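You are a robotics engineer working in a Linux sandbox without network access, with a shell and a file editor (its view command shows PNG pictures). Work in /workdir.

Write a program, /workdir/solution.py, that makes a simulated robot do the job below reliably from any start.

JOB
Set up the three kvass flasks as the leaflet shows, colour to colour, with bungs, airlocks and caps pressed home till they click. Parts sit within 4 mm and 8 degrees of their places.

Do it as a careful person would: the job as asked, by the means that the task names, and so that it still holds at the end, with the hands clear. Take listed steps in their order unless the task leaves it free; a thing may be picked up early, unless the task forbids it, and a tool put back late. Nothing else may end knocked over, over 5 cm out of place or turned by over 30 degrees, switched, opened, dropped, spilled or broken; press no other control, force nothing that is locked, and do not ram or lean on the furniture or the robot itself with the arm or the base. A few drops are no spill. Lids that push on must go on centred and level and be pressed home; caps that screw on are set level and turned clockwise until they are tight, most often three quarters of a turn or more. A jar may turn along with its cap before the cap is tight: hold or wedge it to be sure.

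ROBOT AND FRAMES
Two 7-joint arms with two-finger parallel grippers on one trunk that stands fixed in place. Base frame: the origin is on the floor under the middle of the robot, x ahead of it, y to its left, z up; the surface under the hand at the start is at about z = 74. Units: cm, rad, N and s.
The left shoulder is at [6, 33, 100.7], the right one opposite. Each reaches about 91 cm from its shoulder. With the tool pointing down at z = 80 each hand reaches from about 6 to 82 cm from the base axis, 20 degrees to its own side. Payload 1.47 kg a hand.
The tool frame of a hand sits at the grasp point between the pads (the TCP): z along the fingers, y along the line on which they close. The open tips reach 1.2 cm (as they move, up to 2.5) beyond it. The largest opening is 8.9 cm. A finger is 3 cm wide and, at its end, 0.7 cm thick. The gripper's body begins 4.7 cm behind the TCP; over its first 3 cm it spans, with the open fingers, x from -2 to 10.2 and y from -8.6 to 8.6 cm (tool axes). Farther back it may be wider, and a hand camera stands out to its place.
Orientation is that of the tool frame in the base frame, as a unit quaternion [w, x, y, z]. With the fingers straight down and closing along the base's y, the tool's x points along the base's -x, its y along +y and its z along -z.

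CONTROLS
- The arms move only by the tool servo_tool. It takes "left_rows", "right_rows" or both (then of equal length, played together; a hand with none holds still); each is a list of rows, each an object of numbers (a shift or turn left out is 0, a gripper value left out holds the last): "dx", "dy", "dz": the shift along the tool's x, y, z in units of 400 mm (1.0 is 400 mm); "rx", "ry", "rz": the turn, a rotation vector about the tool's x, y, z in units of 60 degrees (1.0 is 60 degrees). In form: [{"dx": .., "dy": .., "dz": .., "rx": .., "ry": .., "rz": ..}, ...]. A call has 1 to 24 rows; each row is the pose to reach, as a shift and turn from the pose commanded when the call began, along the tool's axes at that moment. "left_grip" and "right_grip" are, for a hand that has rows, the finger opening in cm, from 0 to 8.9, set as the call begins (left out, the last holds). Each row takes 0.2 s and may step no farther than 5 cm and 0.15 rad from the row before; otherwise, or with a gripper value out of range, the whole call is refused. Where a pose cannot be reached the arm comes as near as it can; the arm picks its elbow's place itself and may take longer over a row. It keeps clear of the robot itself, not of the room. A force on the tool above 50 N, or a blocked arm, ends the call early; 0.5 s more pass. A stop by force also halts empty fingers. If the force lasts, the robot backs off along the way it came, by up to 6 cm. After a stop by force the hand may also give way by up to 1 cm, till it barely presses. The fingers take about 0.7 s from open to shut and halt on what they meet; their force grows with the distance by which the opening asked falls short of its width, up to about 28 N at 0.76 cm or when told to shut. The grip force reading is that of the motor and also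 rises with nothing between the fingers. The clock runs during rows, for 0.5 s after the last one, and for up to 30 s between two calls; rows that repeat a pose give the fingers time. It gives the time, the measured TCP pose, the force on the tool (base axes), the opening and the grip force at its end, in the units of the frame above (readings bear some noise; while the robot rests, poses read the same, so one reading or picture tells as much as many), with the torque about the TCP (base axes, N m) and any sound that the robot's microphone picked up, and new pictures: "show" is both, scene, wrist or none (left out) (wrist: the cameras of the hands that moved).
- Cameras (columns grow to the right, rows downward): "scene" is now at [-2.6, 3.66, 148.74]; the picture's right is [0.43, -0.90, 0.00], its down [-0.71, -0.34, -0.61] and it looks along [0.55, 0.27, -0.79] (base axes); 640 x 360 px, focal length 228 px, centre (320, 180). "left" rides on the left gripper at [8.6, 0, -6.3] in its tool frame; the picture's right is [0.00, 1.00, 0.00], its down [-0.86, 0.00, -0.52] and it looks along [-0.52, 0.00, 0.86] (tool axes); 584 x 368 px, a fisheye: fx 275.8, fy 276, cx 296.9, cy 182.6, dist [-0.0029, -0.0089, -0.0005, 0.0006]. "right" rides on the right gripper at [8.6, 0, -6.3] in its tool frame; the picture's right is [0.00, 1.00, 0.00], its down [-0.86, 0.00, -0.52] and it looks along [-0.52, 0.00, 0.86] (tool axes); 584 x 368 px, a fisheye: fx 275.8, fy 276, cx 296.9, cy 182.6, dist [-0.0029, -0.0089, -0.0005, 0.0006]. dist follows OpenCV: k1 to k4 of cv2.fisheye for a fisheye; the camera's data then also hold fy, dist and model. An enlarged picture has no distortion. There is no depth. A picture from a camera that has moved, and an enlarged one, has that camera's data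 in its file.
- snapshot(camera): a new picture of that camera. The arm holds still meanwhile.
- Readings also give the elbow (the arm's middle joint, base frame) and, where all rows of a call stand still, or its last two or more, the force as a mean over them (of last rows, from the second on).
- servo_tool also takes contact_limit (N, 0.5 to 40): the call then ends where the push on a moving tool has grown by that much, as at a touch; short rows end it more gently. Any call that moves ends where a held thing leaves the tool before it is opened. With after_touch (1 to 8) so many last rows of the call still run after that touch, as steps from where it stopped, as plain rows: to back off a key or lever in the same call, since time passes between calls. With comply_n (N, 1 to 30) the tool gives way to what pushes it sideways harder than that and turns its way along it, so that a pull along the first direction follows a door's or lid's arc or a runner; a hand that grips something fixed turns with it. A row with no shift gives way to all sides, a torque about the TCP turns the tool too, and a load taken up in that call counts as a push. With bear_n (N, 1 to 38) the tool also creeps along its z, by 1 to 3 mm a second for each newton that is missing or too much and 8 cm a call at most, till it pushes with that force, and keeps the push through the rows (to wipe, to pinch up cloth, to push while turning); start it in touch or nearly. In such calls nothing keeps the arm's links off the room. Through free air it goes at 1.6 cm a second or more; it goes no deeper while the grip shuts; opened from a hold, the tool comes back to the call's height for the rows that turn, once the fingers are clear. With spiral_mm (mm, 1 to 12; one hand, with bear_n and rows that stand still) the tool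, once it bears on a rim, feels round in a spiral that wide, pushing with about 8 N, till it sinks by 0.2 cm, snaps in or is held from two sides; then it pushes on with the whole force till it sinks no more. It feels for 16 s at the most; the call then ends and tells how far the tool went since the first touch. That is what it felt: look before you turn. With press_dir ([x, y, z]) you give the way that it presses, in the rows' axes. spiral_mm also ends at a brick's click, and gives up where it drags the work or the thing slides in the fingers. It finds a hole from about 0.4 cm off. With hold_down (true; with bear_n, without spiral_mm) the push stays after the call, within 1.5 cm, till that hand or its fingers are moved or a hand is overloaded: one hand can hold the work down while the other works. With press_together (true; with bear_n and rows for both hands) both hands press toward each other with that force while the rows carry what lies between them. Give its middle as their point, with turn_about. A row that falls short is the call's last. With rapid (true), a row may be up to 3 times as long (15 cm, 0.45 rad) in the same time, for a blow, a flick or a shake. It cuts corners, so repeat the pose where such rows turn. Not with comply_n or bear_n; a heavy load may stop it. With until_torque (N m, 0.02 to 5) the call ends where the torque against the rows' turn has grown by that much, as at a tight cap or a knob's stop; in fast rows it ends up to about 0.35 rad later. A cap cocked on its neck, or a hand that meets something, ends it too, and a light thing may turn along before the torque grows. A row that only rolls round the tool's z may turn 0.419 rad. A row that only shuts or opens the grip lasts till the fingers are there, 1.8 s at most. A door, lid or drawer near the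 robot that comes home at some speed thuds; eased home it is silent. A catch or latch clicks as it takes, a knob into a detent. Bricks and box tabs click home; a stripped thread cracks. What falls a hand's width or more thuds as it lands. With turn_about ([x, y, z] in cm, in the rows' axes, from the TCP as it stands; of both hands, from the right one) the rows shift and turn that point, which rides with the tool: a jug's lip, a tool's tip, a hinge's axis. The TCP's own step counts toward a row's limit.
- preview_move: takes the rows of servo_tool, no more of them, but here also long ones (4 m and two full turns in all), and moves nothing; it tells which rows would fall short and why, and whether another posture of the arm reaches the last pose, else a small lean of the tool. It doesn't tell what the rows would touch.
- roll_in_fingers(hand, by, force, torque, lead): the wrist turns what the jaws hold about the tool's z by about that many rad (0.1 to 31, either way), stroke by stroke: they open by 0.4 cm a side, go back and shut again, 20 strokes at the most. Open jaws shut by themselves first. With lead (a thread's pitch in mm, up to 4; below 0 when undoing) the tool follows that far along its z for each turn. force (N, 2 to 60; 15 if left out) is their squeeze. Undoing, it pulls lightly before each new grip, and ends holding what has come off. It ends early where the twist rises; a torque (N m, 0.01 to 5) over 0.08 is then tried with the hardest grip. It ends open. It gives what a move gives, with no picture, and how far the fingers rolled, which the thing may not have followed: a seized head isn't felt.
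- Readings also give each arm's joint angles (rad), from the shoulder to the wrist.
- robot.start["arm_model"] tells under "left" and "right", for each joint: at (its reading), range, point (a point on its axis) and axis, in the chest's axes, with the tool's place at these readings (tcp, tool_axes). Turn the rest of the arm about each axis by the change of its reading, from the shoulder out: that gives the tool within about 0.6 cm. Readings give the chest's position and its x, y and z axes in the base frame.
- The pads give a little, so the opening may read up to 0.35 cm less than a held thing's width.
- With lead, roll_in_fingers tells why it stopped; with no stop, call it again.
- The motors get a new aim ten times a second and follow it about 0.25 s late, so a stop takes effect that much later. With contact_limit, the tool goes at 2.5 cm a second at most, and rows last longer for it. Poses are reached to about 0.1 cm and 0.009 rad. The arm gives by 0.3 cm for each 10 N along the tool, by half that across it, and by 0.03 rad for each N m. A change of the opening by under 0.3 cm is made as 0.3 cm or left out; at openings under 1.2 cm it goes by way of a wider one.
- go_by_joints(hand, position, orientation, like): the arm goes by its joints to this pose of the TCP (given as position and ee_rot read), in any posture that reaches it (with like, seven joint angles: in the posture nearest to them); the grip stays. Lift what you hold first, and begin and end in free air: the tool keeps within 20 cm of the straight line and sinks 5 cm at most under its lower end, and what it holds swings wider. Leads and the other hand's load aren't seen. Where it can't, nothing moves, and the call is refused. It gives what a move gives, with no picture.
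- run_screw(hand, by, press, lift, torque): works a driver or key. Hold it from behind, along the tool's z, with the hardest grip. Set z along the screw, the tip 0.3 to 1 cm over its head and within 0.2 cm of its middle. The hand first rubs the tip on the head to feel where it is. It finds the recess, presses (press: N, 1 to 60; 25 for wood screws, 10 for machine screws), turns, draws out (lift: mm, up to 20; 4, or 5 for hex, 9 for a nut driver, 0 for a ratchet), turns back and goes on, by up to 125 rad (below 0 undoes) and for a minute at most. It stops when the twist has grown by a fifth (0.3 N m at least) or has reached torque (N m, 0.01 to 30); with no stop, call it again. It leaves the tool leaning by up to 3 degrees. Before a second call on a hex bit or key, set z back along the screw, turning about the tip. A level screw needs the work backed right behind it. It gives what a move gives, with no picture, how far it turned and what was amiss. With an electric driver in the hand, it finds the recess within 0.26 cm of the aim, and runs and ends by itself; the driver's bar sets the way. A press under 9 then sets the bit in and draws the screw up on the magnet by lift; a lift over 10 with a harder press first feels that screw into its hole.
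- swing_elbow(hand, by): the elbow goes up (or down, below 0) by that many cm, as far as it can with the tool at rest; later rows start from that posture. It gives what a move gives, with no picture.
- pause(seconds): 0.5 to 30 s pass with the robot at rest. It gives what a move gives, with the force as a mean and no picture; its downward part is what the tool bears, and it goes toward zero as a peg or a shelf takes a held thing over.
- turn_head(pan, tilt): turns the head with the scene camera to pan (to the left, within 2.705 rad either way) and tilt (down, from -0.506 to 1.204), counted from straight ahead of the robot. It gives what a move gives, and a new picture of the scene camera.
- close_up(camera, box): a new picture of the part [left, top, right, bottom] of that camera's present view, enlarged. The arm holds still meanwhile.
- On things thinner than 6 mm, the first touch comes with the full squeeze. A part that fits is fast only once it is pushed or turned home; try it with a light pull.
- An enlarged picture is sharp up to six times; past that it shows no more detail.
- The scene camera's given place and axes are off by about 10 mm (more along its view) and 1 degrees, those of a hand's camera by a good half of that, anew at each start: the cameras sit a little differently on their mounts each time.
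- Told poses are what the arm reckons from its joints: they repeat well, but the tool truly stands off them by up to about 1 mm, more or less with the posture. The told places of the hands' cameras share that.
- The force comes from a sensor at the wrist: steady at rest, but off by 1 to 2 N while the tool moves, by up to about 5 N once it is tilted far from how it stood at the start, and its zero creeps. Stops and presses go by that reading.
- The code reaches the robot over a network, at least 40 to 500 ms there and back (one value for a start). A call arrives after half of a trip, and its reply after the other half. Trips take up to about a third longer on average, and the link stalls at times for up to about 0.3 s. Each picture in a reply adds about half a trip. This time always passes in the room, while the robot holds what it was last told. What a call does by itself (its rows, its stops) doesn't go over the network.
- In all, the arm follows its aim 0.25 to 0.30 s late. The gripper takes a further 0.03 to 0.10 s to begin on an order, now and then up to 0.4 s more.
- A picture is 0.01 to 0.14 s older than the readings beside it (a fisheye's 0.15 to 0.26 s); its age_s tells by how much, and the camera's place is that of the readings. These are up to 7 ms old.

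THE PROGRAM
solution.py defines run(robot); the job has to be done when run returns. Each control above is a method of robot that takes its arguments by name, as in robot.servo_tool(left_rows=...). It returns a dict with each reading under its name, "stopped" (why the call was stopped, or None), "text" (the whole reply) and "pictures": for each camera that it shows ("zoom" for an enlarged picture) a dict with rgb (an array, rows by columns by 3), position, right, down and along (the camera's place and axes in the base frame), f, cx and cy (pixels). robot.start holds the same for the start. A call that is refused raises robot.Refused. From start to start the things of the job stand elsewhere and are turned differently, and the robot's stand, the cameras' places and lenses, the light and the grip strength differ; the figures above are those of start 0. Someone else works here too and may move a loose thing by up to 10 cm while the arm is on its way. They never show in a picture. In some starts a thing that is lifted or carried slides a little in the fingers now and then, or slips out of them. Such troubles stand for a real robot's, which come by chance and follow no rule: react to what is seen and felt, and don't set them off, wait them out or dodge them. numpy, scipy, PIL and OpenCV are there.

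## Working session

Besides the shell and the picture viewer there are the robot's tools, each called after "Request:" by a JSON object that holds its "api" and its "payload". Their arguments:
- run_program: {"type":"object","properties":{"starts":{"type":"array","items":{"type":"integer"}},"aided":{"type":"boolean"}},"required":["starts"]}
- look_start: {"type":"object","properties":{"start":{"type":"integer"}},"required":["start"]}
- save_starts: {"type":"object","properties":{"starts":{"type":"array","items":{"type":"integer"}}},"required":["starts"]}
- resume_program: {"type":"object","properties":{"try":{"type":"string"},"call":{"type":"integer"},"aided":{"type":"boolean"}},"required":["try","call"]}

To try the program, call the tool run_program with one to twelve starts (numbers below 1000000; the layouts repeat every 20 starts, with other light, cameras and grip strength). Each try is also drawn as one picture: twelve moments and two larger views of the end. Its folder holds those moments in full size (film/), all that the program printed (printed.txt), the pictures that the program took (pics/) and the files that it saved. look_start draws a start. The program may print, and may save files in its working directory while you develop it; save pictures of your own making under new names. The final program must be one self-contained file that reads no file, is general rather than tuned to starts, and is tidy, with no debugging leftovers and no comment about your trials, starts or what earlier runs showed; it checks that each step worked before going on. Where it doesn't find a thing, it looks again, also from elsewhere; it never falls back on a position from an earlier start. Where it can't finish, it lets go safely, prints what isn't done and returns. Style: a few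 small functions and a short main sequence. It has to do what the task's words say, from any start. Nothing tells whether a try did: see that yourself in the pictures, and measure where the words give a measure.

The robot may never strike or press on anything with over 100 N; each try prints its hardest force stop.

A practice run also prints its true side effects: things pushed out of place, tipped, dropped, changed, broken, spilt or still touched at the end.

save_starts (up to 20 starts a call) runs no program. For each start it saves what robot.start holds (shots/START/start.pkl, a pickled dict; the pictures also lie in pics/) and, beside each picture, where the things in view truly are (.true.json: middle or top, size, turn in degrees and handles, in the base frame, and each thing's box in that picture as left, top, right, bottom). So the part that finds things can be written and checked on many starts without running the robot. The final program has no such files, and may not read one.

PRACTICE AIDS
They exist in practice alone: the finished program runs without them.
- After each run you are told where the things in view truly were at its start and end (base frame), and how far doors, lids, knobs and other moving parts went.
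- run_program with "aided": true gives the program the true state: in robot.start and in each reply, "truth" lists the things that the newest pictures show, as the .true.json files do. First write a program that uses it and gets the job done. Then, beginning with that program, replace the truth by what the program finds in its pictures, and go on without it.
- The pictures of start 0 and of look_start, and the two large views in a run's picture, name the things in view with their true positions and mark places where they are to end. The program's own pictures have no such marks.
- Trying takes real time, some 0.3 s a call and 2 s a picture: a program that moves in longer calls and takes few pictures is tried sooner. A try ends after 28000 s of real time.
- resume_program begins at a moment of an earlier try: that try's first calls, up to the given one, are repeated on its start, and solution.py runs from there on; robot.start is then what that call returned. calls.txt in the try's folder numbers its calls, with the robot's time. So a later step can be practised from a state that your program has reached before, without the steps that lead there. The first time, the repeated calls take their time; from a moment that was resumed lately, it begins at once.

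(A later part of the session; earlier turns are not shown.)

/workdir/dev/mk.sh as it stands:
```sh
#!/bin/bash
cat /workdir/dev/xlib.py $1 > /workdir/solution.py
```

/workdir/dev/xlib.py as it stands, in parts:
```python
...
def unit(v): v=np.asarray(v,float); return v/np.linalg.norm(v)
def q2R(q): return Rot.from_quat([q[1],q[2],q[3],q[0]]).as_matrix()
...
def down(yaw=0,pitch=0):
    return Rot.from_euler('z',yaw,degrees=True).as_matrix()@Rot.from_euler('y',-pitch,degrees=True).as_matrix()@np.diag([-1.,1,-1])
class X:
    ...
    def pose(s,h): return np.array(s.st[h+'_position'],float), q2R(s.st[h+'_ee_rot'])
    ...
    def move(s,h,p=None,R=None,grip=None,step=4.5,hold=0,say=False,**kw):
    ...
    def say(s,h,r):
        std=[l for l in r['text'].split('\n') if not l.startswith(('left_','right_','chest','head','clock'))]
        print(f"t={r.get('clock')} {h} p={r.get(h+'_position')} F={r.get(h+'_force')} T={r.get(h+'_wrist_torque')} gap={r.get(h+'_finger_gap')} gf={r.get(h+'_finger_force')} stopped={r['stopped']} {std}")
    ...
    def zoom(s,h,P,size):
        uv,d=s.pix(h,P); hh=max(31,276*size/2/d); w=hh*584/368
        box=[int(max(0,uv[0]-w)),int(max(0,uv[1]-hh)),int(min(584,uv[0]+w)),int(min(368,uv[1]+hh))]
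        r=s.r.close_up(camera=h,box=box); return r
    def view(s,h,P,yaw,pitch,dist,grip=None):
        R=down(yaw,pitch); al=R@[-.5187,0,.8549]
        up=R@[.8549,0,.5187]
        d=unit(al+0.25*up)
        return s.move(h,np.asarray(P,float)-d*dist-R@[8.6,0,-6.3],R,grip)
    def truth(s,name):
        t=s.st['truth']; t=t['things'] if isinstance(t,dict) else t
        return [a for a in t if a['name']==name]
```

View /workdir/dev/m.png

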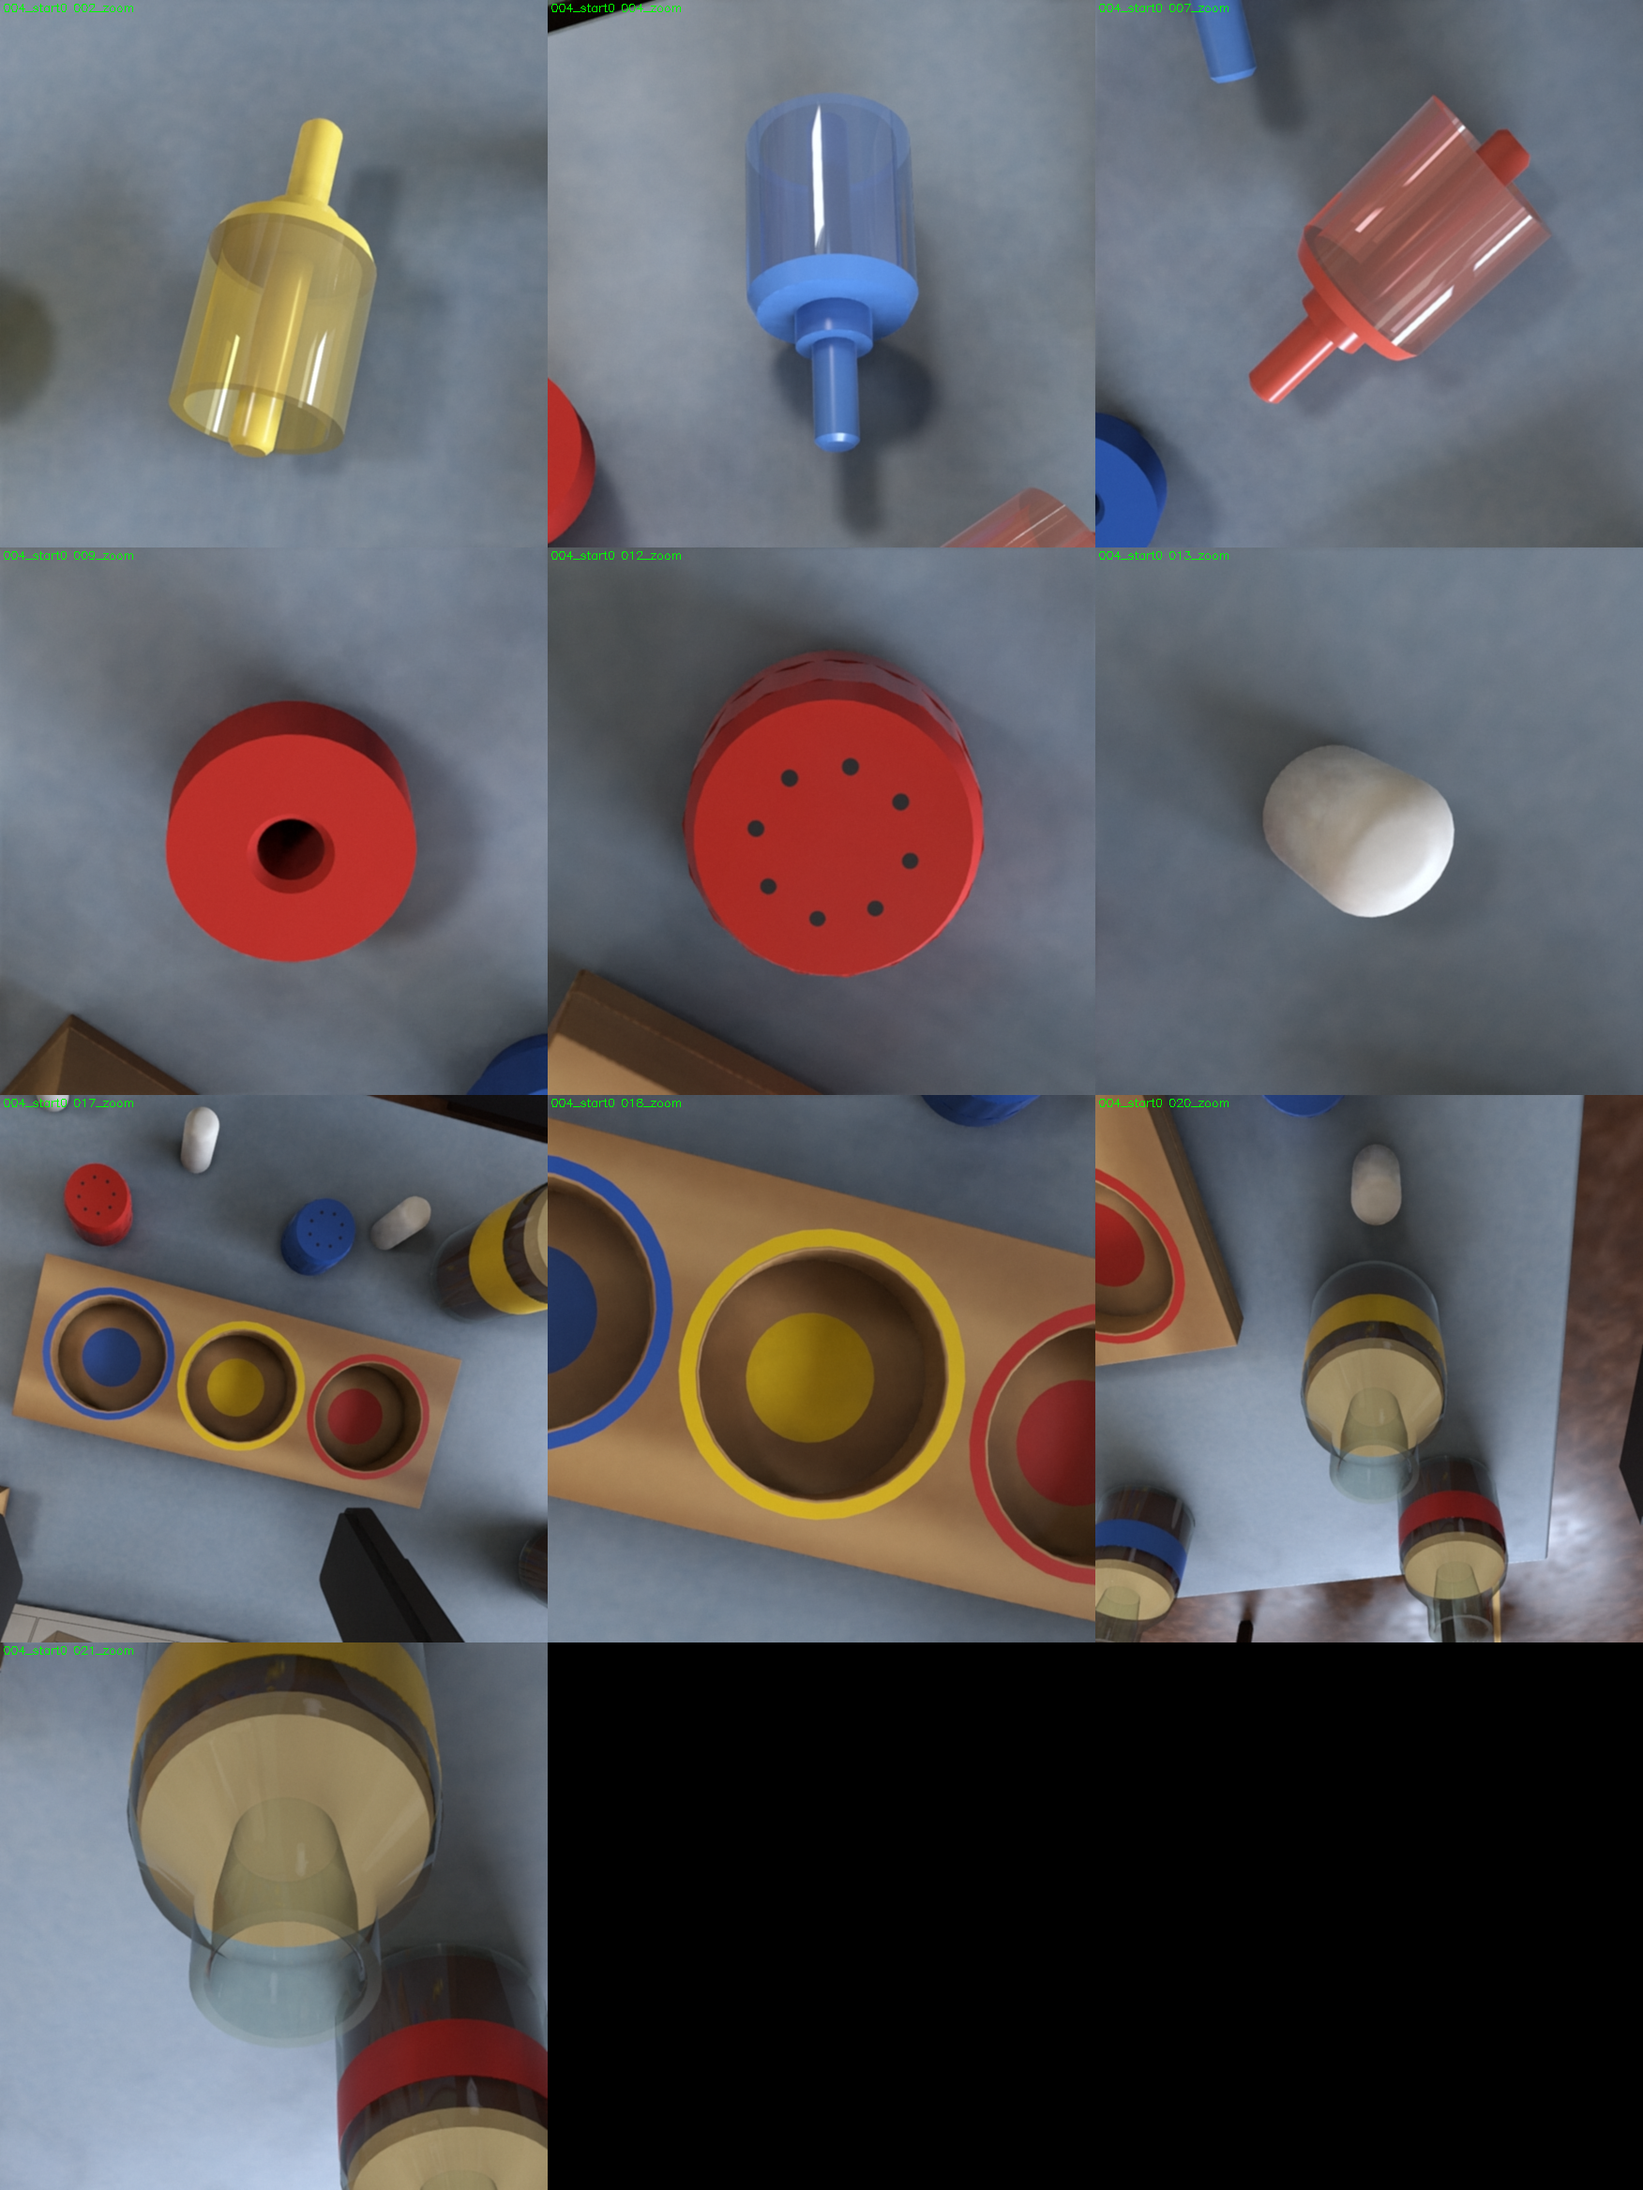

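```bash
cd /workdir; cat > dev/e2.py <<'E'
def run(robot):
    x=X(robot); rec=[]
    T={n:x.truth(n)[0]['centre'] for n in['red airlock','yellow airlock','blue airlock','red bung','red dust cap','blue dust cap','float bell','flask stand','yellow kvass flask','red kvass flask','blue kvass flask']}
    def shot(h,tag,P,size):
        r=x.zoom(h,P,size); rec.append(dict(h=h,tag=tag,pic=r['pictures']['zoom'],p=x.st[h+'_position'],q=x.st[h+'_ee_rot'],j=x.st[h+'_joint angles']))
    x.move('left',[25,55,110])
    h='right'
    for yaw,pitch,d in [(0,0,26),(0,-25,26),(0,20,32),(-45,0,24),(-90,0,28),(-90,-25,28),(-135,0,26),(-180,0,26),(-225,0,26),(-135,0,26),(-45,-10,36)]:
        r=x.view(h,T['red dust cap'],yaw,pitch,d); x.say(h,r); print(r['right_joint angles'])
        x.move(h,hold=2)
        shot(h,'cap',T['red dust cap'],6)
    for yaw,pitch,d in [(0,0,30),(-60,0,30),(-120,0,30),(-60,-10,35)]:
        r=x.view(h,T['flask stand'],yaw,pitch,d); x.say(h,r); print(r['right_joint angles'])
        shot(h,'stand',T['flask stand'],20)
    x.move(h,[45,-25,105],down(0,0))
    h='left'
    for yaw,pitch,d in [(0,0,28),(-45,0,26),(-90,0,28),(-90,-25,28),(-135,0,26),(-180,0,26),(-135,0,30),(-45,0,32)]:
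        r=x.view(h,T['red dust cap'],yaw,pitch,d); x.say(h,r); print(r['left_joint angles'])
        shot(h,'cap',T['red dust cap'],6)
    x.move(h,[45,25,110],down(0,0))
    for R,p in [(down(0,45),[45,10,92]),(down(0,90),[45,10,92]),(down(150,0),[45,30,100]),(down(0,0),[105,30,90])]:
        p0,R0=x.pose(h); d=R0.T@(np.array(p)-p0); w=Rot.from_matrix(R0.T@R).as_rotvec()
        r=robot.preview_move(left_rows=[dict(zip(['dx','dy','dz','rx','ry','rz'],map(float,np.r_[d/40,w/(np.pi/3)])))])
        print({k:v for k,v in r.items() if k not in('truth','pictures')})
    pickle.dump(rec,open('rec.pkl','wb'))
E
dev/mk.sh dev/e2.py
```

```text
(no output)
```

Request:
{"api": "run_program", "payload": {"starts": [0], "aided": true}}

```text
start 0: the program ran to its end; ended at 83 s after 64 calls; force stops 0; side effects: none; picture: runs/005_start0/film.png
truly, at the start (base frame, cm): flask stand middle [45.1, 10.3, 75.4], turned -91.0 degrees; red kvass flask middle [30.6, 39.8, 79.9], turned 5.0 degrees; float bell middle [30.0, 4.3, 75.7], turned 96.0 degrees; yellow kvass flask middle [33.4, 26.0, 79.9], turned 164.0 degrees; float bell middle [28.4, -6.0, 75.7], turned 76.0 degrees; blue kvass flask middle [53.1, 38.6, 79.9], turned -135.0 degrees; float bell middle [32.0, 18.7, 75.7], turned 84.0 degrees; red bung middle [49.5, -22.8, 75.2], turned 33.0 degrees; red airlock middle [42.4, -16.0, 75.8], turned -76.0 degrees; red dust cap middle [35.3, -1.3, 75.2], turned 175.0 degrees; yellow bung middle [57.6, -27.2, 75.2], turned 118.0 degrees; yellow airlock middle [32.3, -13.7, 75.8], turned -102.0 degrees; yellow dust cap middle [33.2, -22.7, 75.2], turned -3.0 degrees; blue bung middle [51.2, -14.9, 75.2], turned 122.0 degrees; blue airlock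 middle [41.7, -24.2, 75.8], turned -19.0 degrees; blue dust cap middle [34.0, 13.6, 75.2], turned 6.0 degrees
truly, at the end (base frame, cm): flask stand middle [45.1, 10.3, 75.4], turned -91.0 degrees; red kvass flask middle [30.6, 39.8, 79.9], turned 5.0 degrees; float bell middle [30.0, 4.3, 75.7], turned 96.0 degrees; yellow kvass flask middle [33.4, 26.0, 79.9], turned 164.0 degrees; float bell middle [28.4, -6.0, 75.7], turned 76.0 degrees; blue kvass flask middle [53.1, 38.6, 79.9], turned -135.0 degrees; float bell middle [32.0, 18.7, 75.7], turned 84.0 degrees; red bung middle [49.5, -22.8, 75.2], turned 33.0 degrees; red airlock middle [42.4, -16.0, 75.8], turned -76.0 degrees; red dust cap middle [35.3, -1.3, 75.2], turned 175.0 degrees; yellow bung middle [57.6, -27.2, 75.2], turned 118.0 degrees; yellow airlock middle [32.3, -13.7, 75.8], turned -102.0 degrees; yellow dust cap middle [33.2, -22.7, 75.2], turned -3.0 degrees; blue bung middle [51.2, -14.9, 75.2], turned 122.0 degrees; blue airlock middle [41.7, -24.2, 75.8], turned -19.0 degrees; blue dust cap middle [34.0, 13.6, 75.2], turned 6.0 degrees
.09, 0.05, 0.0] gap=8.89 gf=0.1 stopped=None ["left joints allow a turn about the tool's z of: [0.0, -6.283]"]
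[2.683, -1.166, -1.255, 2.025, -1.068, 1.658, -3.058]
t=71.1 left p=[35.2, -6.32, 94.5] F=[0.2, -0.5, -0.3] T=[0.09, 0.03, 0.0] gap=8.89 gf=0.1 stopped=None ['left hand out of reach, approached as far as the arm can: row 3 (row 3: joint 1, 7 at its end (1 is at the shoulder); short by 1.9 cm and 0.087 rad)', "left joints allow a turn about the tool's z of: [0.0, -6.283]"]
[3.063, -1.063, -1.468, 1.695, -1.04, 1.838, -3.06]
t=72.7 left p=[35.08, -5.54, 94.35] F=[0.4, -0.5, -0.1] T=[0.09, 0.06, 0.01] gap=8.89 gf=0.1 stopped=None ['left hand out of reach, approached as far as the arm can: row 2 (row 2: joint 1, 7 at its end (1 is at the shoulder); short by 0.7 cm and 0.175 rad)', "left joints allow a turn about the tool's z of: [0.0, -6.283]"]
[3.06, -1.325, -1.264, 1.747, -1.244, 2.019, -3.061]
t=74.8 left p=[34.96, -5.43, 94.35] F=[0.2, -0.2, -0.2] T=[0.03, 0.03, 0.0] gap=8.89 gf=0.1 stopped=None ['left hand out of reach, approached as far as the arm can: row 1 (row 1: joint 1, 7 at its end (1 is at the shoulder); short by 0.3 cm and 0.122 rad)', "left joints allow a turn about the tool's z of: [0.0, -6.283]"]
[3.063, -1.339, -1.251, 1.752, -1.255, 2.033, -3.063]
t=76.2 left p=[34.94, -5.43, 94.36] F=[0.2, -0.4, -0.1] T=[0.08, 0.03, 0.0] gap=8.89 gf=0.1 stopped=None ['left hand out of reach, approached as far as the arm can: row 1 (row 1: joint 1, 7 at its end (1 is at the shoulder); short by 0.8 cm and 0.105 rad)', "left joints allow a turn about the tool's z of: [0.0, -6.283]"]
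[3.06, -1.356, -1.239, 1.761, -1.269, 2.039, -3.056]
t=78.7 left p=[34.75, -0.6, 99.51] F=[-0.1, -0.4, -0.5] T=[0.07, 0.0, -0.01] gap=8.89 gf=0.2 stopped=None ["left joints allow a turn about the tool's z of: [0.873, -5.934]"]
[2.768, -1.339, -1.084, 1.965, -1.145, 1.908, -2.208]
{'stopped': None, 'text': 'every row is in reach', 'every row is in reach': ''}
{'stopped': None, 'text': 'every row is in reach', 'every row is in reach': ''}
{'stopped': None, 'text': 'every row is in reach', 'every row is in reach': ''}
{'stopped': None, 'text': 'left hand would fall short: row 1 (row 1: joint 1 at its end (1 is at the shoulder); short by 33.4 cm and 0.0 rad; no clear posture reaches the last pose from here)', 'left hand would fall short': 'row 1 (row 1: joint 1 at its end (1 is at the shoulder); short by 33.4 cm and 0.0 rad; no clear posture reaches the last pose from here)'}
```

```bash
cd /workdir; ls runs/005_start0; cut -c1-330 runs/005_start0/printed.txt | sed 's/F=.*stopped/stopped/' | head -44
cat > dev/cal1.py <<'E'
import sys; sys.path.insert(0,'/workdir/dev')
from xlib import *
import cv2
from scipy.optimize import least_squares
rec=pickle.load(open(sys.argv[1],'rb'))
for h in['right','left']:
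    obs=[]
    for r in rec:
        if r['h']!=h: continue
        p=r['pic']; R=q2R(r['q']); Rc=np.array([p['right'],p['down'],p['along']]).T
        print(h,np.round(R.T@(p['position']-r['p']),3),np.round(Rot.from_matrix(R.T@Rc).as_rotvec(),4),end=' ')
        if r['tag']!='cap': print(); continue
        im=p['rgb'].astype(float); red=(im[...,0]>1.8*im[...,1])&(im[...,0]>40)
        n,l,st,c=cv2.connectedComponentsWithStats((~red).astype(np.uint8))
        d=[c[i] for i in range(1,n) if 25<st[i,4]<500 and st[i,4]>0.6*st[i,2]*st[i,3]]
        print(len(d))
        if len(d)==8: obs.append((p,Rc,np.array(d)))
    def res(x,full=False):
        out=[]
        for p,Rc,d in obs:
            c=p['position']+Rc@x[3:6]; R=Rc@Rot.from_rotvec(x[6:9]).as_matrix()
            ray=np.c_[(d-[p['cx'],p['cy']]+x[10]*0)/p['f'],np.ones(8)]@R.T
            P=c+ray*((x[2]-c[2])/ray[:,2])[:,None]
            m=P.mean(0)[:2]; out.append(np.r_[m-x[:2],3*(np.linalg.norm(P[:,:2]-m,axis=1).mean()-x[9])])
        out=np.array(out)
        return out if full else np.r_[out.ravel(),x[3:6]*0.01,x[6:9]*.3,x[10]]
    s=least_squares(res,np.r_[35.3,-1.3,76.4,np.zeros(6),1.1,0]); print(np.round(s.x,4)); print(np.round(res(s.x,True),3))
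E
python3 dev/cal1.py runs/005_start0/rec.pkl
```

```text
calls.txt
film
film.png
pics
printed.txt
rec.pkl
solution.py
t=4.7 right p=[36.17, -1.29, 93.75] stopped=None ["right joints allow a turn about the tool's z of: [5.411, -0.698]"]
[0.761, -0.072, 0.049, 2.21, 0.003, 1.004, -2.334]
t=8.2 right p=[44.0, -1.31, 91.55] stopped=None ["right joints allow a turn about the tool's z of: [6.109, -0.524]"]
[0.6, 0.426, -0.023, 1.611, 0.243, 1.485, -2.632]
t=11.9 right p=[26.16, -1.36, 97.68] stopped=None ["right joints allow a turn about the tool's z of: [5.934, -1.222]"]
[0.826, -0.466, 0.311, 2.506, -0.222, 0.932, -1.906]
t=15.9 right p=[36.37, -2.33, 91.82] stopped=None ["right joints allow a turn about the tool's z of: [4.538, -1.396]"]
[0.628, -0.066, 0.161, 2.26, 0.012, 0.951, -1.574]
t=19.6 right p=[35.28, -1.56, 95.69] stopped=None ["right joints allow a turn about the tool's z of: [3.84, -2.269]"]
[0.6, -0.124, 0.213, 2.204, 0.03, 1.056, -0.77]
t=23.0 right p=[35.29, -10.25, 93.59] stopped=None ["right joints allow a turn about the tool's z of: [4.712, -2.793]"]
[0.637, -0.442, -0.148, 2.644, 0.464, 0.778, -1.382]
t=27.0 right p=[34.64, -1.99, 93.71] stopped=None ["right joints allow a turn about the tool's z of: [3.142, -2.967]"]
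[0.471, -0.133, 0.344, 2.269, 0.049, 0.997, 0.0]
t=30.7 right p=[34.43, -1.23, 93.71] stopped=None ["right joints allow a turn about the tool's z of: [2.269, -3.84]"]
[0.428, -0.117, 0.401, 2.248, 0.056, 1.005, 0.799]
t=34.4 right p=[34.7, -0.73, 93.78] stopped=None ["right joints allow a turn about the tool's z of: [1.396, -4.538]"]
[0.384, -0.103, 0.447, 2.231, 0.056, 1.004, 1.585]
t=39.3 right p=[34.63, -1.95, 93.76] stopped=None ["right joints allow a turn about the tool's z of: [3.142, -2.967]"]
[0.464, -0.133, 0.351, 2.265, 0.052, 0.998, 0.0]
t=44.3 right p=[37.31, -3.19, 103.27] stopped=None ["right joints allow a turn about the tool's z of: [4.887, -1.222]"]
[0.539, -0.145, 0.124, 2.012, 0.195, 1.302, -1.758]
t=48.1 right p=[44.82, 10.28, 97.72] stopped=None ["right joints allow a turn about the tool's z of: [5.585, -0.873]"]
[0.649, 0.386, 0.237, 1.517, -0.094, 1.253, -2.241]
t=50.9 right p=[44.97, 10.52, 97.8] stopped=None ["right joints allow a turn about the tool's z of: [4.538, -1.92]"]
[0.747, 0.387, 0.115, 1.506, -0.044, 1.251, -1.222]
t=53.6 right p=[45.21, 10.58, 97.8] stopped=None ["right joints allow a turn about the tool's z of: [3.491, -2.967]"]
[0.881, 0.389, -0.054, 1.501, 0.019, 1.248, -0.227]
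t=56.4 right p=[46.6, 7.71, 102.47] stopped=None ["right joints allow a turn about the tool's z of: [4.538, -1.745]"]
[0.641, 0.304, 0.094, 1.506, 0.152, 1.297, -1.398]
t=63.5 left p=[35.66, -1.23, 95.62] stopped=None ["left joints allow a turn about the tool's z of: [1.571, -5.236]"]
[1.759, -0.068, -0.885, 2.122, -0.059, 1.063, -2.238]
t=65.8 left p=[35.92, -1.91, 93.74] stopped=None ["left joints allow a turn about the tool's z of: [0.0, -6.109]"]
[1.733, 0.0, -0.871, 2.129, 0.0, 1.014, -3.065]
t=69.2 left p=[35.15, -1.57, 95.61] stopped=None ["left joints allow a turn about the tool's z of: [0.0, -6.283]"]
[2.683, -1.166, -1.255, 2.025, -1.068, 1.658, -3.058]
t=71.1 left p=[35.2, -6.32, 94.5] stopped=None ['left hand out of reach, approached as far as the arm can: row 3 (row 3: joint 1, 7 at its end (1 is at the shoulder); short by 1.9 cm and 0.087 rad)', "left joints allow a turn about the tool's z of: [0.0, -6.283]"]
[3.063, -1.063, -1.468, 1.695, -1.04, 1.838, -3.06]
t=72.7 left p=[35.08, -5.54, 94.35] stopped=None ['left hand out of reach, approached as far as the arm can: row 2 (row 2: joint 1, 7 at its end (1 is at the shoulder); short by 0.7 cm and 0.175 rad)', "left joints allow a turn about the tool's z of: [0.0, -6.283]"]
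[3.06, -1.325, -1.264, 1.747, -1.244, 2.019, -3.061]
t=74.8 left p=[34.96, -5.43, 94.35] stopped=None ['left hand out of reach, approached as far as the arm can: row 1 (row 1: joint 1, 7 at its end (1 is at the shoulder); short by 0.3 cm and 0.122 rad)', "left joints allow a turn about the tool's z of: [0.0, -6.283]"]
[3.063, -1.339, -1.251, 1.752, -1.255, 2.033, -3.063]
t=76.2 left p=[34.94, -5.43, 94.36] stopped=None ['left hand out of reach, approached as far as the arm can: row 1 (row 1: joint 1, 7 at its end (1 is at the shoulder); short by 0.8 cm and 0.105 rad)', "left joints allow a turn about the tool's z of: [0.0, -6.283]"]
[3.06, -1.356, -1.239, 1.761, -1.269, 2.039, -3.056]
right [ 8.627 -0.115 -6.277] [-0.4247 -0.4288  1.5272] 8
right [ 8.62  -0.112 -6.323] [-0.4256 -0.4287  1.5297] 8
right [ 8.656 -0.121 -6.329] [-0.4259 -0.4285  1.5275] 8
right [ 8.539 -0.118 -6.333] [-0.429  -0.428   1.5295] 8
right [ 8.49  -0.014 -6.31 ] [-0.4274 -0.4264  1.5301] 8
right [ 8.482 -0.062 -6.34 ] [-0.4286 -0.4254  1.5278] 8
right [ 8.515  0.087 -6.318] [-0.4278 -0.4237  1.5323] 8
right [ 8.585  0.138 -6.304] [-0.4247 -0.4225  1.5299] 8
right [ 8.697  0.123 -6.339] [-0.4232 -0.4229  1.5293] 8
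right [ 8.504  0.063 -6.304] [-0.4284 -0.4237  1.5308] 8
right [ 8.559 -0.112 -6.314] [-0.4292 -0.428   1.5286] 8
right [ 8.632 -0.13  -6.353] [-0.4269 -0.4302  1.5296] 
right [ 8.536 -0.111 -6.305] [-0.4301 -0.426   1.5282] 
right [ 8.481  0.128 -6.309] [-0.4267 -0.425   1.5328] 
right [ 8.431 -0.069 -6.264] [-0.4297 -0.4298  1.5268] 
[ 3.53755e+01 -1.48050e+00  7.64753e+01 -4.27000e-02  2.02900e-01
  4.33700e-01  2.80000e-03 -1.49000e-02  3.24000e-02  1.09670e+00
  0.00000e+00]
[[ 0.006  0.019  0.002]
 [ 0.006  0.001  0.   ]
 [-0.011  0.003  0.004]
 [ 0.003 -0.014  0.008]
 [ 0.006 -0.008  0.003]
 [-0.001  0.021 -0.002]
 [-0.014  0.    -0.   ]
 [ 0.004  0.003 -0.008]
 [ 0.006 -0.02  -0.006]
 [-0.011  0.007 -0.004]
 [ 0.006 -0.013  0.003]]
left [ 8.69  0.13 -6.24] [-0.4259 -0.4299  1.5275] 9
left [ 8.751 -0.023 -6.194] [-0.4293 -0.4263  1.5279] 8
left [ 8.707 -0.024 -6.223] [-0.4296 -0.4275  1.5294] 8
left [ 8.698 -0.039 -6.203] [-0.4288 -0.4261  1.5288] 8
left [ 8.68  -0.08  -6.242] [-0.4263 -0.424   1.5307] 8
left [ 8.66  -0.017 -6.215] [-0.4287 -0.4254  1.5294] 8
left [ 8.639 -0.039 -6.209] [-0.4295 -0.4246  1.5297] 8
left [ 8.673  0.051 -6.215] [-0.4276 -0.4281  1.5303] 8
[ 3.53313e+01 -1.26550e+00  7.63825e+01  1.41000e-01 -4.23800e-01
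 -9.32000e-02  2.70000e-03  1.80000e-03 -2.02000e-02  1.08620e+00
  0.00000e+00]
[[-0.     0.001  0.001]
 [ 0.012 -0.001  0.004]
 [ 0.013 -0.011  0.003]
 [-0.045  0.038 -0.006]
 [ 0.014 -0.001 -0.005]
 [ 0.009 -0.025 -0.001]
 [-0.003 -0.001  0.004]]
```

```bash
cd /workdir; sed -e "s/^        print(h,np.round.*$/        p=dict(p); p['position']=np.array(r['p'])+R@[8.6,0,-6.3]; Rc=R@np.array([[0,1,0],[-.8549,0,-.5187],[-.5187,0,.8549]]).T/" -e "s/print(len(d))/pass/" -e "s/print(); continue/continue/" dev/cal1.py > dev/cal2.py; python3 dev/cal2.py runs/005_start0/rec.pkl
cat > dev/fk.py <<'E'
import sys; sys.path.insert(0,'/workdir/dev')
from xlib import *
d=pickle.load(open('/workdir/shots/0/start.pkl','rb'))
def fk(h,q):
    m=d['arm_model'][h]; R=np.eye(3); t=np.zeros(3); pts=[]
    for a,p,ax,v in zip(m['at'],m['point'],m['axis'],q):
        pts.append(R@p+t)
        Q=Rot.from_rotvec(unit(ax)*(v-a)).as_matrix(); t=t+R@(p-Q@p); R=R@Q
    c=np.array(d['chest position'])
    return R@m['tcp']+t+c, R@np.array(m['tool_axes']).T, np.array(pts)+c
if __name__=='__main__':
    for r in pickle.load(open(sys.argv[1],'rb')):
        p,R,_=fk(r['h'],r['j']); print(r['h'],np.round(p-r['p'],2),np.round(Rot.from_matrix(R@q2R(r['q']).T).as_rotvec(),3))
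    for h in['left','right']:
        print(np.round(fk(h,np.zeros(7))[2],2),np.round(fk(h,np.zeros(7))[0],2),np.round(fk(h,np.zeros(7))[1],2))
E
python3 dev/fk.py runs/005_start0/rec.pkl | tail -34
```

```text
[ 3.53505e+01 -1.30390e+00  7.65047e+01 -6.61000e-02  1.30700e-01
  3.99300e-01  1.90000e-03 -1.18000e-02  2.38000e-02  1.09580e+00
  0.00000e+00]
[[ 0.015  0.019  0.006]
 [-0.003 -0.021 -0.002]
 [-0.016  0.006  0.001]
 [-0.026  0.006 -0.001]
 [ 0.03  -0.022  0.002]
 [ 0.029  0.013  0.001]
 [-0.024 -0.002 -0.   ]
 [-0.009 -0.001 -0.001]
 [ 0.009  0.006 -0.004]
 [ 0.004  0.012 -0.003]
 [-0.009 -0.017  0.002]]
[ 3.54081e+01 -1.26040e+00  7.62459e+01  1.73600e-01 -9.27700e-01
 -1.23500e-01 -1.09000e-02  2.80000e-03 -1.54000e-02  1.09250e+00
  0.00000e+00]
[[-0.     0.     0.006]
 [ 0.014 -0.004  0.004]
 [ 0.019 -0.008  0.001]
 [ 0.001 -0.023 -0.01 ]
 [-0.012  0.021 -0.005]
 [-0.018  0.014 -0.   ]
 [-0.005 -0.     0.006]]
right [-0.06 -0.03 -0.01] [ 0. -0. -0.]
right [-0.05 -0.05 -0.04] [-0.002  0.001  0.   ]
right [-0.03 -0.02  0.03] [-0.001 -0.001 -0.   ]
right [-0.02  0.02  0.02] [-0.    -0.001  0.   ]
right [-0.03 -0.    0.02] [-0.001 -0.     0.001]
right [-0.   -0.02 -0.01] [ 0.    -0.001 -0.   ]
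right [ 0.01 -0.05  0.01] [ 0.001 -0.    -0.002]
right [-0.05  0.01  0.04] [-0.001  0.     0.001]
left [-0.06 -0.01 -0.02] [-0.001  0.001 -0.   ]
left [-0.03  0.03  0.  ] [ 0.001 -0.001  0.001]
left [-0.05  0.    0.01] [-0.001 -0.001 -0.002]
left [-0.04  0.05 -0.03] [ 0.002  0.002 -0.   ]
left [-0.01  0.03  0.01] [ 0.001 -0.    -0.001]
left [-0.01 -0.02  0.07] [-0.001 -0.001 -0.001]
left [0.05 0.02 0.  ] [ 0.    -0.001  0.001]
left [-0.02  0.01  0.02] [-0.    -0.001 -0.001]
[[  5.97  33.01 100.71]
 [  5.97  33.01 100.71]
 [  5.98  33.01 130.01]
 [ 11.22  33.01 130.01]
 [  3.47  33.01 164.27]
 [  3.47  33.01 164.27]
 [ -4.12  33.01 173.97]] [ -4.12  33.02 188.95] [[-1.  0.  0.]
 [-0. -1. -0.]
 [ 0. -0.  1.]]
[[  5.97 -32.99 100.71]
 [  5.97 -32.99 100.71]
 [  5.97 -32.99 130.01]
 [ 11.22 -32.99 130.01]
 [  3.46 -32.98 164.26]
 [  3.46 -32.98 164.26]
 [ -4.13 -32.99 173.96]] [ -4.12 -32.99 188.94] [[-1. -0.  0.]
 [ 0. -1.  0.]
 [ 0.  0.  1.]]
```

```bash
cd /workdir; cat > dev/meas1.py <<'E'
import sys; sys.path.insert(0,'/workdir/dev')
from xlib import *
import cv2
from scipy.optimize import least_squares
rec=pickle.load(open('runs/005_start0/rec.pkl','rb'))
x=np.array([-6.61e-02,1.307e-01,3.993e-01,1.9e-03,-1.18e-02,2.38e-02])
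M=np.array([[0,1,0],[-.8549,0,-.5187],[-.5187,0,.8549]]).T
def cam(r):
    R=q2R(r['q']); Rc=R@M
    return np.array(r['p'])+R@[8.6,0,-6.3]+Rc@x[:3], Rc@Rot.from_rotvec(x[3:]).as_matrix()
def rays(r,uv):
    p=r['pic']; c,R=cam(r); return c,np.c_[(uv-[p['cx'],p['cy']])/p['f'],np.ones(len(uv))]@R.T
S=[r for r in rec if r['tag']=='stand']
for col in ['red','yellow','blue']:
    data={'outer':[],'inner':[],'disc':[]}
    for r in S:
        im=r['pic']['rgb'].astype(float)+3; R,G,B=im.transpose(2,0,1)
        m={'red':(R>2.1*G),'yellow':(G>2.4*B)&(R<1.35*G),'blue':(B>2*R)}[col]
        cs,hi=cv2.findContours(m.astype(np.uint8),cv2.RETR_LIST,cv2.CHAIN_APPROX_NONE)
        for cc in cs:
            if len(cc)<100: continue
            c,d=rays(r,cc[:,0].astype(float)); P=c+d*((76.9-c[2])/d[:,2])[:,None]
            m0=P.mean(0); rad=np.linalg.norm(P-m0,axis=1)
            if abs(m0[0]-45.1)>2 or abs(m0[1]-10.3)>11 or rad.std()>.2: continue
            k='disc' if rad.mean()<2.6 else 'outer' if cv2.contourArea(cc,True)<0 else 'inner'
            data[k].append((c,d))
    for k,v in data.items():
        if len(v)<2: continue
        def res(y): return np.concatenate([np.linalg.norm((c+d*((y[2]-c[2])/d[:,2])[:,None])[:,:2]-y[:2],axis=1)-y[3] for c,d in v])
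        c,d=v[0]; m0=(c+d*((76.9-c[2])/d[:,2])[:,None]).mean(0)
        s=least_squares(res,np.r_[m0,3]); print(col,k,len(v),np.round(s.x,2),np.round(s.fun.std(),3))
E
python3 dev/meas1.py
cat > dev/e3.py <<'E'
def run(robot):
    x=X(robot); rec=[]
    T={n:np.array(x.truth(n)[0]['centre']) for n in['red airlock','yellow airlock','blue airlock','red bung','red dust cap','blue dust cap','float bell','flask stand','yellow kvass flask','red kvass flask','blue kvass flask']}
    def shot(h,tag,P,size):
        r=x.zoom(h,P,size); rec.append(dict(h=h,tag=tag,pic=r['pictures']['zoom'],st={k:v for k,v in x.st.items() if k not in('pictures','arm_model')},truth=r['truth']))
    # left looks horizontally towards -y
    x.move('left',[45,30,112],down(0,0))
    Rl=down(-90,59-14)
    x.move('left',[45,22,104],down(-45,20))
    r=x.move('left',[45,20,100],Rl); x.say('left',r)
    h='right'
    c,Rc=x.cam('left'); print(c,Rc[:,2])
    spot=np.array([45,-12,c[2]])
    for g in [8.9,6,4,2,0]:
        x.move(h,spot,down(-90),grip=g,hold=5,say=True); shot('left',f'gripA{g}',spot+[0,0,6],24)
        x.move(h,spot,down(0),hold=1); shot('left',f'gripB{g}',spot+[0,0,6],24)
    shot('left',f'tip',spot,8)
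    x.move(h,spot,down(-90),hold=1); shot('left',f'tip',spot,8)
    x.move(h,spot-[0,0,12],down(-90),hold=1); shot('left',f'bodyA',spot+[0,0,3],36)
    x.move(h,spot-[0,0,12],down(0),hold=1); shot('left',f'bodyB',spot+[0,0,3],36)
    for name,yaw,z in [('red bung',-60,77.4),('red dust cap',0,77.2),('float bell',0,78.3),('yellow airlock',-12,77.2)]:
        P=T[name]
        x.move(h,[P[0],P[1],86],down(yaw),grip=6)
        x.move(h,[P[0],P[1],z],hold=1,say=True)
        x.move(h,grip=0,hold=6,say=True)
        x.move(h,[P[0],P[1],90],say=True)
        x.move(h,spot+[0,8,2],down(-90),hold=1,say=True); shot('left',name,spot+[0,8,0],8)
        shot('right',name+' in hand',spot+[0,8,0],6)
        if 'airlock' in name: x.move(h,spot+[0,8,2],down(0),hold=1,say=True); shot('left',name,spot+[0,8,0],9)
        else:
            x.move(h,spot+[0,8,2],down(-90,-55),hold=1,say=True); shot('left',name+' below',spot+[0,9,1],8)
        x.move(h,[P[0],P[1],90],down(yaw))
        x.move(h,[P[0],P[1],z+.05],hold=1,say=True)
        x.move(h,grip=6,hold=4)
        x.move(h,[P[0],P[1],90])
    pickle.dump(rec,open('rec.pkl','wb'))
E
dev/mk.sh dev/e3.py
```

```text
red outer 4 [45.5  19.09 77.    4.13] 0.04
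red inner 4 [45.51 19.07 77.06  3.75] 0.042
red disc 4 [45.52 19.09 75.43  1.94] 0.04
yellow outer 3 [45.13 10.31 76.98  4.02] 0.124
yellow inner 2 [45.18 10.3  76.79  3.81] 0.031
yellow disc 4 [45.12 10.32 75.44  1.92] 0.041
```

Request:
{"api": "run_program", "payload": {"starts": [0], "aided": true}}

```text
start 0: the program ran to its end; ended at 144 s after 82 calls; force stops 0; side effects: none; picture: runs/006_start0/film.png
truly, at the start (base frame, cm): flask stand middle [45.1, 10.3, 75.4], turned -91.0 degrees; red kvass flask middle [30.6, 39.8, 79.9], turned 5.0 degrees; float bell middle [30.0, 4.3, 75.7], turned 96.0 degrees; yellow kvass flask middle [33.4, 26.0, 79.9], turned 164.0 degrees; float bell middle [28.4, -6.0, 75.7], turned 76.0 degrees; blue kvass flask middle [53.1, 38.6, 79.9], turned -135.0 degrees; float bell middle [32.0, 18.7, 75.7], turned 84.0 degrees; red bung middle [49.5, -22.8, 75.2], turned 33.0 degrees; red airlock middle [42.4, -16.0, 75.8], turned -76.0 degrees; red dust cap middle [35.3, -1.3, 75.2], turned 175.0 degrees; yellow bung middle [57.6, -27.2, 75.2], turned 118.0 degrees; yellow airlock middle [32.3, -13.7, 75.8], turned -102.0 degrees; yellow dust cap middle [33.2, -22.7, 75.2], turned -3.0 degrees; blue bung middle [51.2, -14.9, 75.2], turned 122.0 degrees; blue airlock middle [41.7, -24.2, 75.8], turned -19.0 degrees; blue dust cap middle [34.0, 13.6, 75.2], turned 6.0 degrees
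truly, at the end (base frame, cm): flask stand middle [45.1, 10.3, 75.4], turned -91.0 degrees; red kvass flask middle [30.6, 39.8, 79.9], turned 5.0 degrees; float bell middle [30.0, 4.3, 75.7], turned 100.0 degrees; yellow kvass flask middle [33.4, 26.0, 79.9], turned 164.0 degrees; float bell middle [28.4, -6.0, 75.7], turned 76.0 degrees; blue kvass flask middle [53.1, 38.6, 79.9], turned -135.0 degrees; float bell middle [32.0, 18.7, 75.7], turned 84.0 degrees; red bung middle [49.4, -22.9, 75.2], turned 33.0 degrees; red airlock middle [42.4, -16.0, 75.8], turned -76.0 degrees; red dust cap middle [35.3, -1.3, 75.2], turned 175.0 degrees; yellow bung middle [57.6, -27.2, 75.2], turned 118.0 degrees; yellow airlock middle [32.4, -13.7, 75.8], turned -102.0 degrees; yellow dust cap middle [33.2, -22.7, 75.2], turned -3.0 degrees; blue bung middle [51.2, -14.9, 75.2], turned 122.0 degrees; blue airlock middle [41.7, -24.2, 75.8], turned -19.0 degrees; blue dust cap middle [34.0, 13.6, 75.2], turned 6.0 degrees
-2.094]"]
t=91.7 right p=[45.0, -3.98, 105.11] F=[-0.8, 0.0, 0.5] T=[-0.06, -0.08, -0.12] gap=4.29 gf=27.6 stopped=None ["right joints allow a turn about the tool's z of: [4.887, -1.222]"]
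t=97.2 right p=[35.29, -1.33, 77.28] F=[-0.1, 0.8, -0.3] T=[-0.11, -0.02, 0.0] gap=4.29 gf=27.1 stopped=None ["right joints allow a turn about the tool's z of: [6.109, -0.873]"]
t=103.2 right p=[29.97, 4.28, 78.25] F=[0.2, 0.6, 0.2] T=[-0.08, 0.03, -0.01] gap=5.97 gf=0.0 stopped=None ["right joints allow a turn about the tool's z of: [5.934, -1.047]"]
t=105.8 right p=[30.05, 4.33, 78.28] F=[0.4, 0.5, -0.2] T=[-0.08, 0.06, -0.01] gap=2.09 gf=27.9 stopped=None ["right joints allow a turn about the tool's z of: [5.934, -1.047]"]
t=107.1 right p=[29.9, 4.22, 90.05] F=[0.2, 0.6, -0.3] T=[-0.09, 0.03, 0.0] gap=2.09 gf=27.9 stopped=None ["right joints allow a turn about the tool's z of: [5.061, -0.873]"]
t=110.5 right p=[45.05, -4.1, 105.08] F=[0.1, 0.9, -0.6] T=[-0.13, 0.02, -0.01] gap=2.09 gf=27.7 stopped=None ["right joints allow a turn about the tool's z of: [3.84, -2.094]"]
t=113.6 right p=[44.96, -3.97, 105.17] F=[-0.7, -0.3, 0.5] T=[-0.04, -0.07, -0.09] gap=2.09 gf=27.8 stopped=None ["right joints allow a turn about the tool's z of: [4.887, -1.222]"]
t=119.0 right p=[29.99, 4.28, 78.32] F=[0.1, 0.5, -0.6] T=[-0.08, 0.02, 0.0] gap=2.09 gf=27.8 stopped=None ["right joints allow a turn about the tool's z of: [5.934, -1.047]"]
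t=125.8 right p=[32.31, -13.68, 77.18] F=[0.0, 0.8, -0.2] T=[-0.11, 0.0, 0.0] gap=5.97 gf=0.0 stopped=None ["right joints allow a turn about the tool's z of: [5.236, -0.698]"]
t=128.4 right p=[32.29, -13.67, 77.19] F=[-0.1, 0.5, -0.2] T=[-0.09, -0.01, 0.0] gap=3.53 gf=27.2 stopped=None ["right joints allow a turn about the tool's z of: [5.236, -0.698]"]
t=129.8 right p=[32.31, -13.64, 90.02] F=[-0.1, 0.5, -0.2] T=[-0.06, -0.01, 0.0] gap=3.53 gf=28.3 stopped=None ["right joints allow a turn about the tool's z of: [6.109, -1.571]"]
t=132.8 right p=[45.03, -3.99, 105.08] F=[0.2, 0.2, -0.3] T=[-0.03, 0.02, 0.0] gap=3.53 gf=27.6 stopped=None ["right joints allow a turn about the tool's z of: [3.84, -2.094]"]
t=136.8 right p=[45.02, -4.01, 105.19] F=[0.0, 0.6, -0.4] T=[-0.1, 0.0, 0.0] gap=3.53 gf=27.9 stopped=None ["right joints allow a turn about the tool's z of: [5.411, -0.524]"]
t=140.6 right p=[32.28, -13.77, 77.3] F=[-0.1, 0.1, -0.3] T=[-0.02, -0.02, 0.0] gap=3.53 gf=28.2 stopped=None ["right joints allow a turn about the tool's z of: [5.411, -0.698]"]
```

```bash
cd /workdir; cut -c1-150 runs/006_start0/printed.txt | head -18; python3 - <<'E'
import pickle,cv2,numpy as np
rec=pickle.load(open('runs/006_start0/rec.pkl','rb'))
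print([(i,r['tag']) for i,r in enumerate(rec)])
def mont(ids,out,cols,S):
    ims=[]
    for i in ids:
        im=cv2.resize(rec[i]['pic']['rgb'][...,::-1],(S,S),interpolation=cv2.INTER_AREA).copy(); cv2.putText(im,f"{i} {rec[i]['tag']}",(3,12),0,.45,(0,255,0)); ims.append(im)
    while len(ims)%cols: ims.append(np.zeros_like(ims[0]))
    cv2.imwrite(out,np.vstack([np.hstack(ims[i:i+cols]) for i in range(0,len(ims),cols)]))
mont([0,1,4,8,10,11,12,13],'dev/m.png',4,360)
mont(range(14,len(rec)),'dev/m2.png',4,360)
E
```

```text
t=5.3 left p=[44.98, 21.1, 102.22] F=[-0.5, -0.1, -0.4] T=[-0.02, -0.06, 0.03] gap=8.89 gf=0.1 stopped=None ['left hand out of reach, approached as fa
[ 40.54144752  30.74677461 103.16286347] [ 0.35521733 -0.81203765 -0.46294623]
t=9.5 right p=[45.0, -11.95, 103.17] F=[0.0, 0.4, 0.0] T=[-0.06, 0.0, 0.0] gap=8.89 gf=0.1 stopped=None ["right joints allow a turn about the tool's z
t=17.8 right p=[45.03, -12.0, 103.18] F=[0.0, 0.2, 0.0] T=[-0.04, -0.01, 0.0] gap=6.0 gf=0.0 stopped=None ["right joints allow a turn about the tool's
t=26.1 right p=[44.97, -12.01, 103.18] F=[0.2, -0.1, 0.1] T=[0.01, 0.03, 0.0] gap=3.99 gf=0.0 stopped=None ["right joints allow a turn about the tool'
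t=34.3 right p=[45.02, -11.93, 103.22] F=[0.3, 0.5, -0.1] T=[-0.07, 0.04, 0.0] gap=2.01 gf=0.0 stopped=None ["right joints allow a turn about the tool
t=42.6 right p=[44.98, -11.96, 103.09] F=[0.2, 0.3, 0.4] T=[-0.04, 0.03, 0.0] gap=0.0 gf=22.2 stopped=None ["right joints allow a turn about the tool'
t=60.2 right p=[49.49, -22.75, 77.41] F=[0.0, 0.6, 0.1] T=[-0.09, -0.01, 0.0] gap=6.0 gf=0.0 stopped=None ["right joints allow a turn about the tool's
t=62.8 right p=[49.49, -22.75, 77.44] F=[0.0, 0.4, 0.2] T=[-0.06, 0.0, -0.01] gap=3.31 gf=26.4 stopped=None ["right joints allow a turn about the tool
t=64.2 right p=[49.49, -22.87, 90.0] F=[0.2, 0.2, 0.1] T=[-0.03, 0.03, 0.0] gap=3.31 gf=25.8 stopped=None ["right joints allow a turn about the tool's
t=66.3 right p=[44.89, -3.95, 105.23] F=[0.2, 0.5, -0.2] T=[-0.07, 0.02, -0.01] gap=3.31 gf=26.2 stopped=None ["right joints allow a turn about the to
t=69.4 right p=[45.13, -4.02, 105.11] F=[-0.5, 0.1, 0.9] T=[-0.13, -0.06, -0.08] gap=3.31 gf=25.7 stopped=None ["right joints allow a turn about the t
t=73.7 right p=[49.38, -22.82, 77.4] F=[0.1, 0.7, 0.8] T=[-0.05, 0.02, 0.0] gap=3.31 gf=25.5 stopped=None ["right joints allow a turn about the tool's
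t=81.2 right p=[35.33, -1.34, 77.25] F=[-0.1, 0.5, 0.0] T=[-0.08, -0.02, 0.0] gap=6.0 gf=0.0 stopped=None ["right joints allow a turn about the tool's
t=83.8 right p=[35.31, -1.36, 77.23] F=[-0.2, 0.8, -0.2] T=[-0.11, -0.02, 0.0] gap=4.29 gf=27.6 stopped=None ["right joints allow a turn about the too
t=85.2 right p=[35.28, -1.36, 89.92] F=[0.4, 0.4, -0.5] T=[-0.06, 0.07, -0.01] gap=4.29 gf=27.8 stopped=None ["right joints allow a turn about the too
t=88.6 right p=[45.06, -4.03, 105.25] F=[-0.4, 0.3, -0.3] T=[-0.05, -0.05, -0.01] gap=4.29 gf=27.8 stopped=None ["right joints allow a turn about the 
t=91.7 right p=[45.0, -3.98, 105.11] F=[-0.8, 0.0, 0.5] T=[-0.06, -0.08, -0.12] gap=4.29 gf=27.6 stopped=None ["right joints allow a turn about the to
[(0, 'gripA8.9'), (1, 'gripB8.9'), (2, 'gripA6'), (3, 'gripB6'), (4, 'gripA4'), (5, 'gripB4'), (6, 'gripA2'), (7, 'gripB2'), (8, 'gripA0'), (9, 'gripB0'), (10, 'tip'), (11, 'tip'), (12, 'bodyA'), (13, 'bodyB'), (14, 'red bung'), (15, 'red bung in hand'), (16, 'red bung below'), (17, 'red dust cap'), (18, 'red dust cap in hand'), (19, 'red dust cap below'), (20, 'float bell'), (21, 'float bell in hand'), (22, 'float bell below'), (23, 'yellow airlock'), (24, 'yellow airlock in hand'), (25, 'yellow airlock')]
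```

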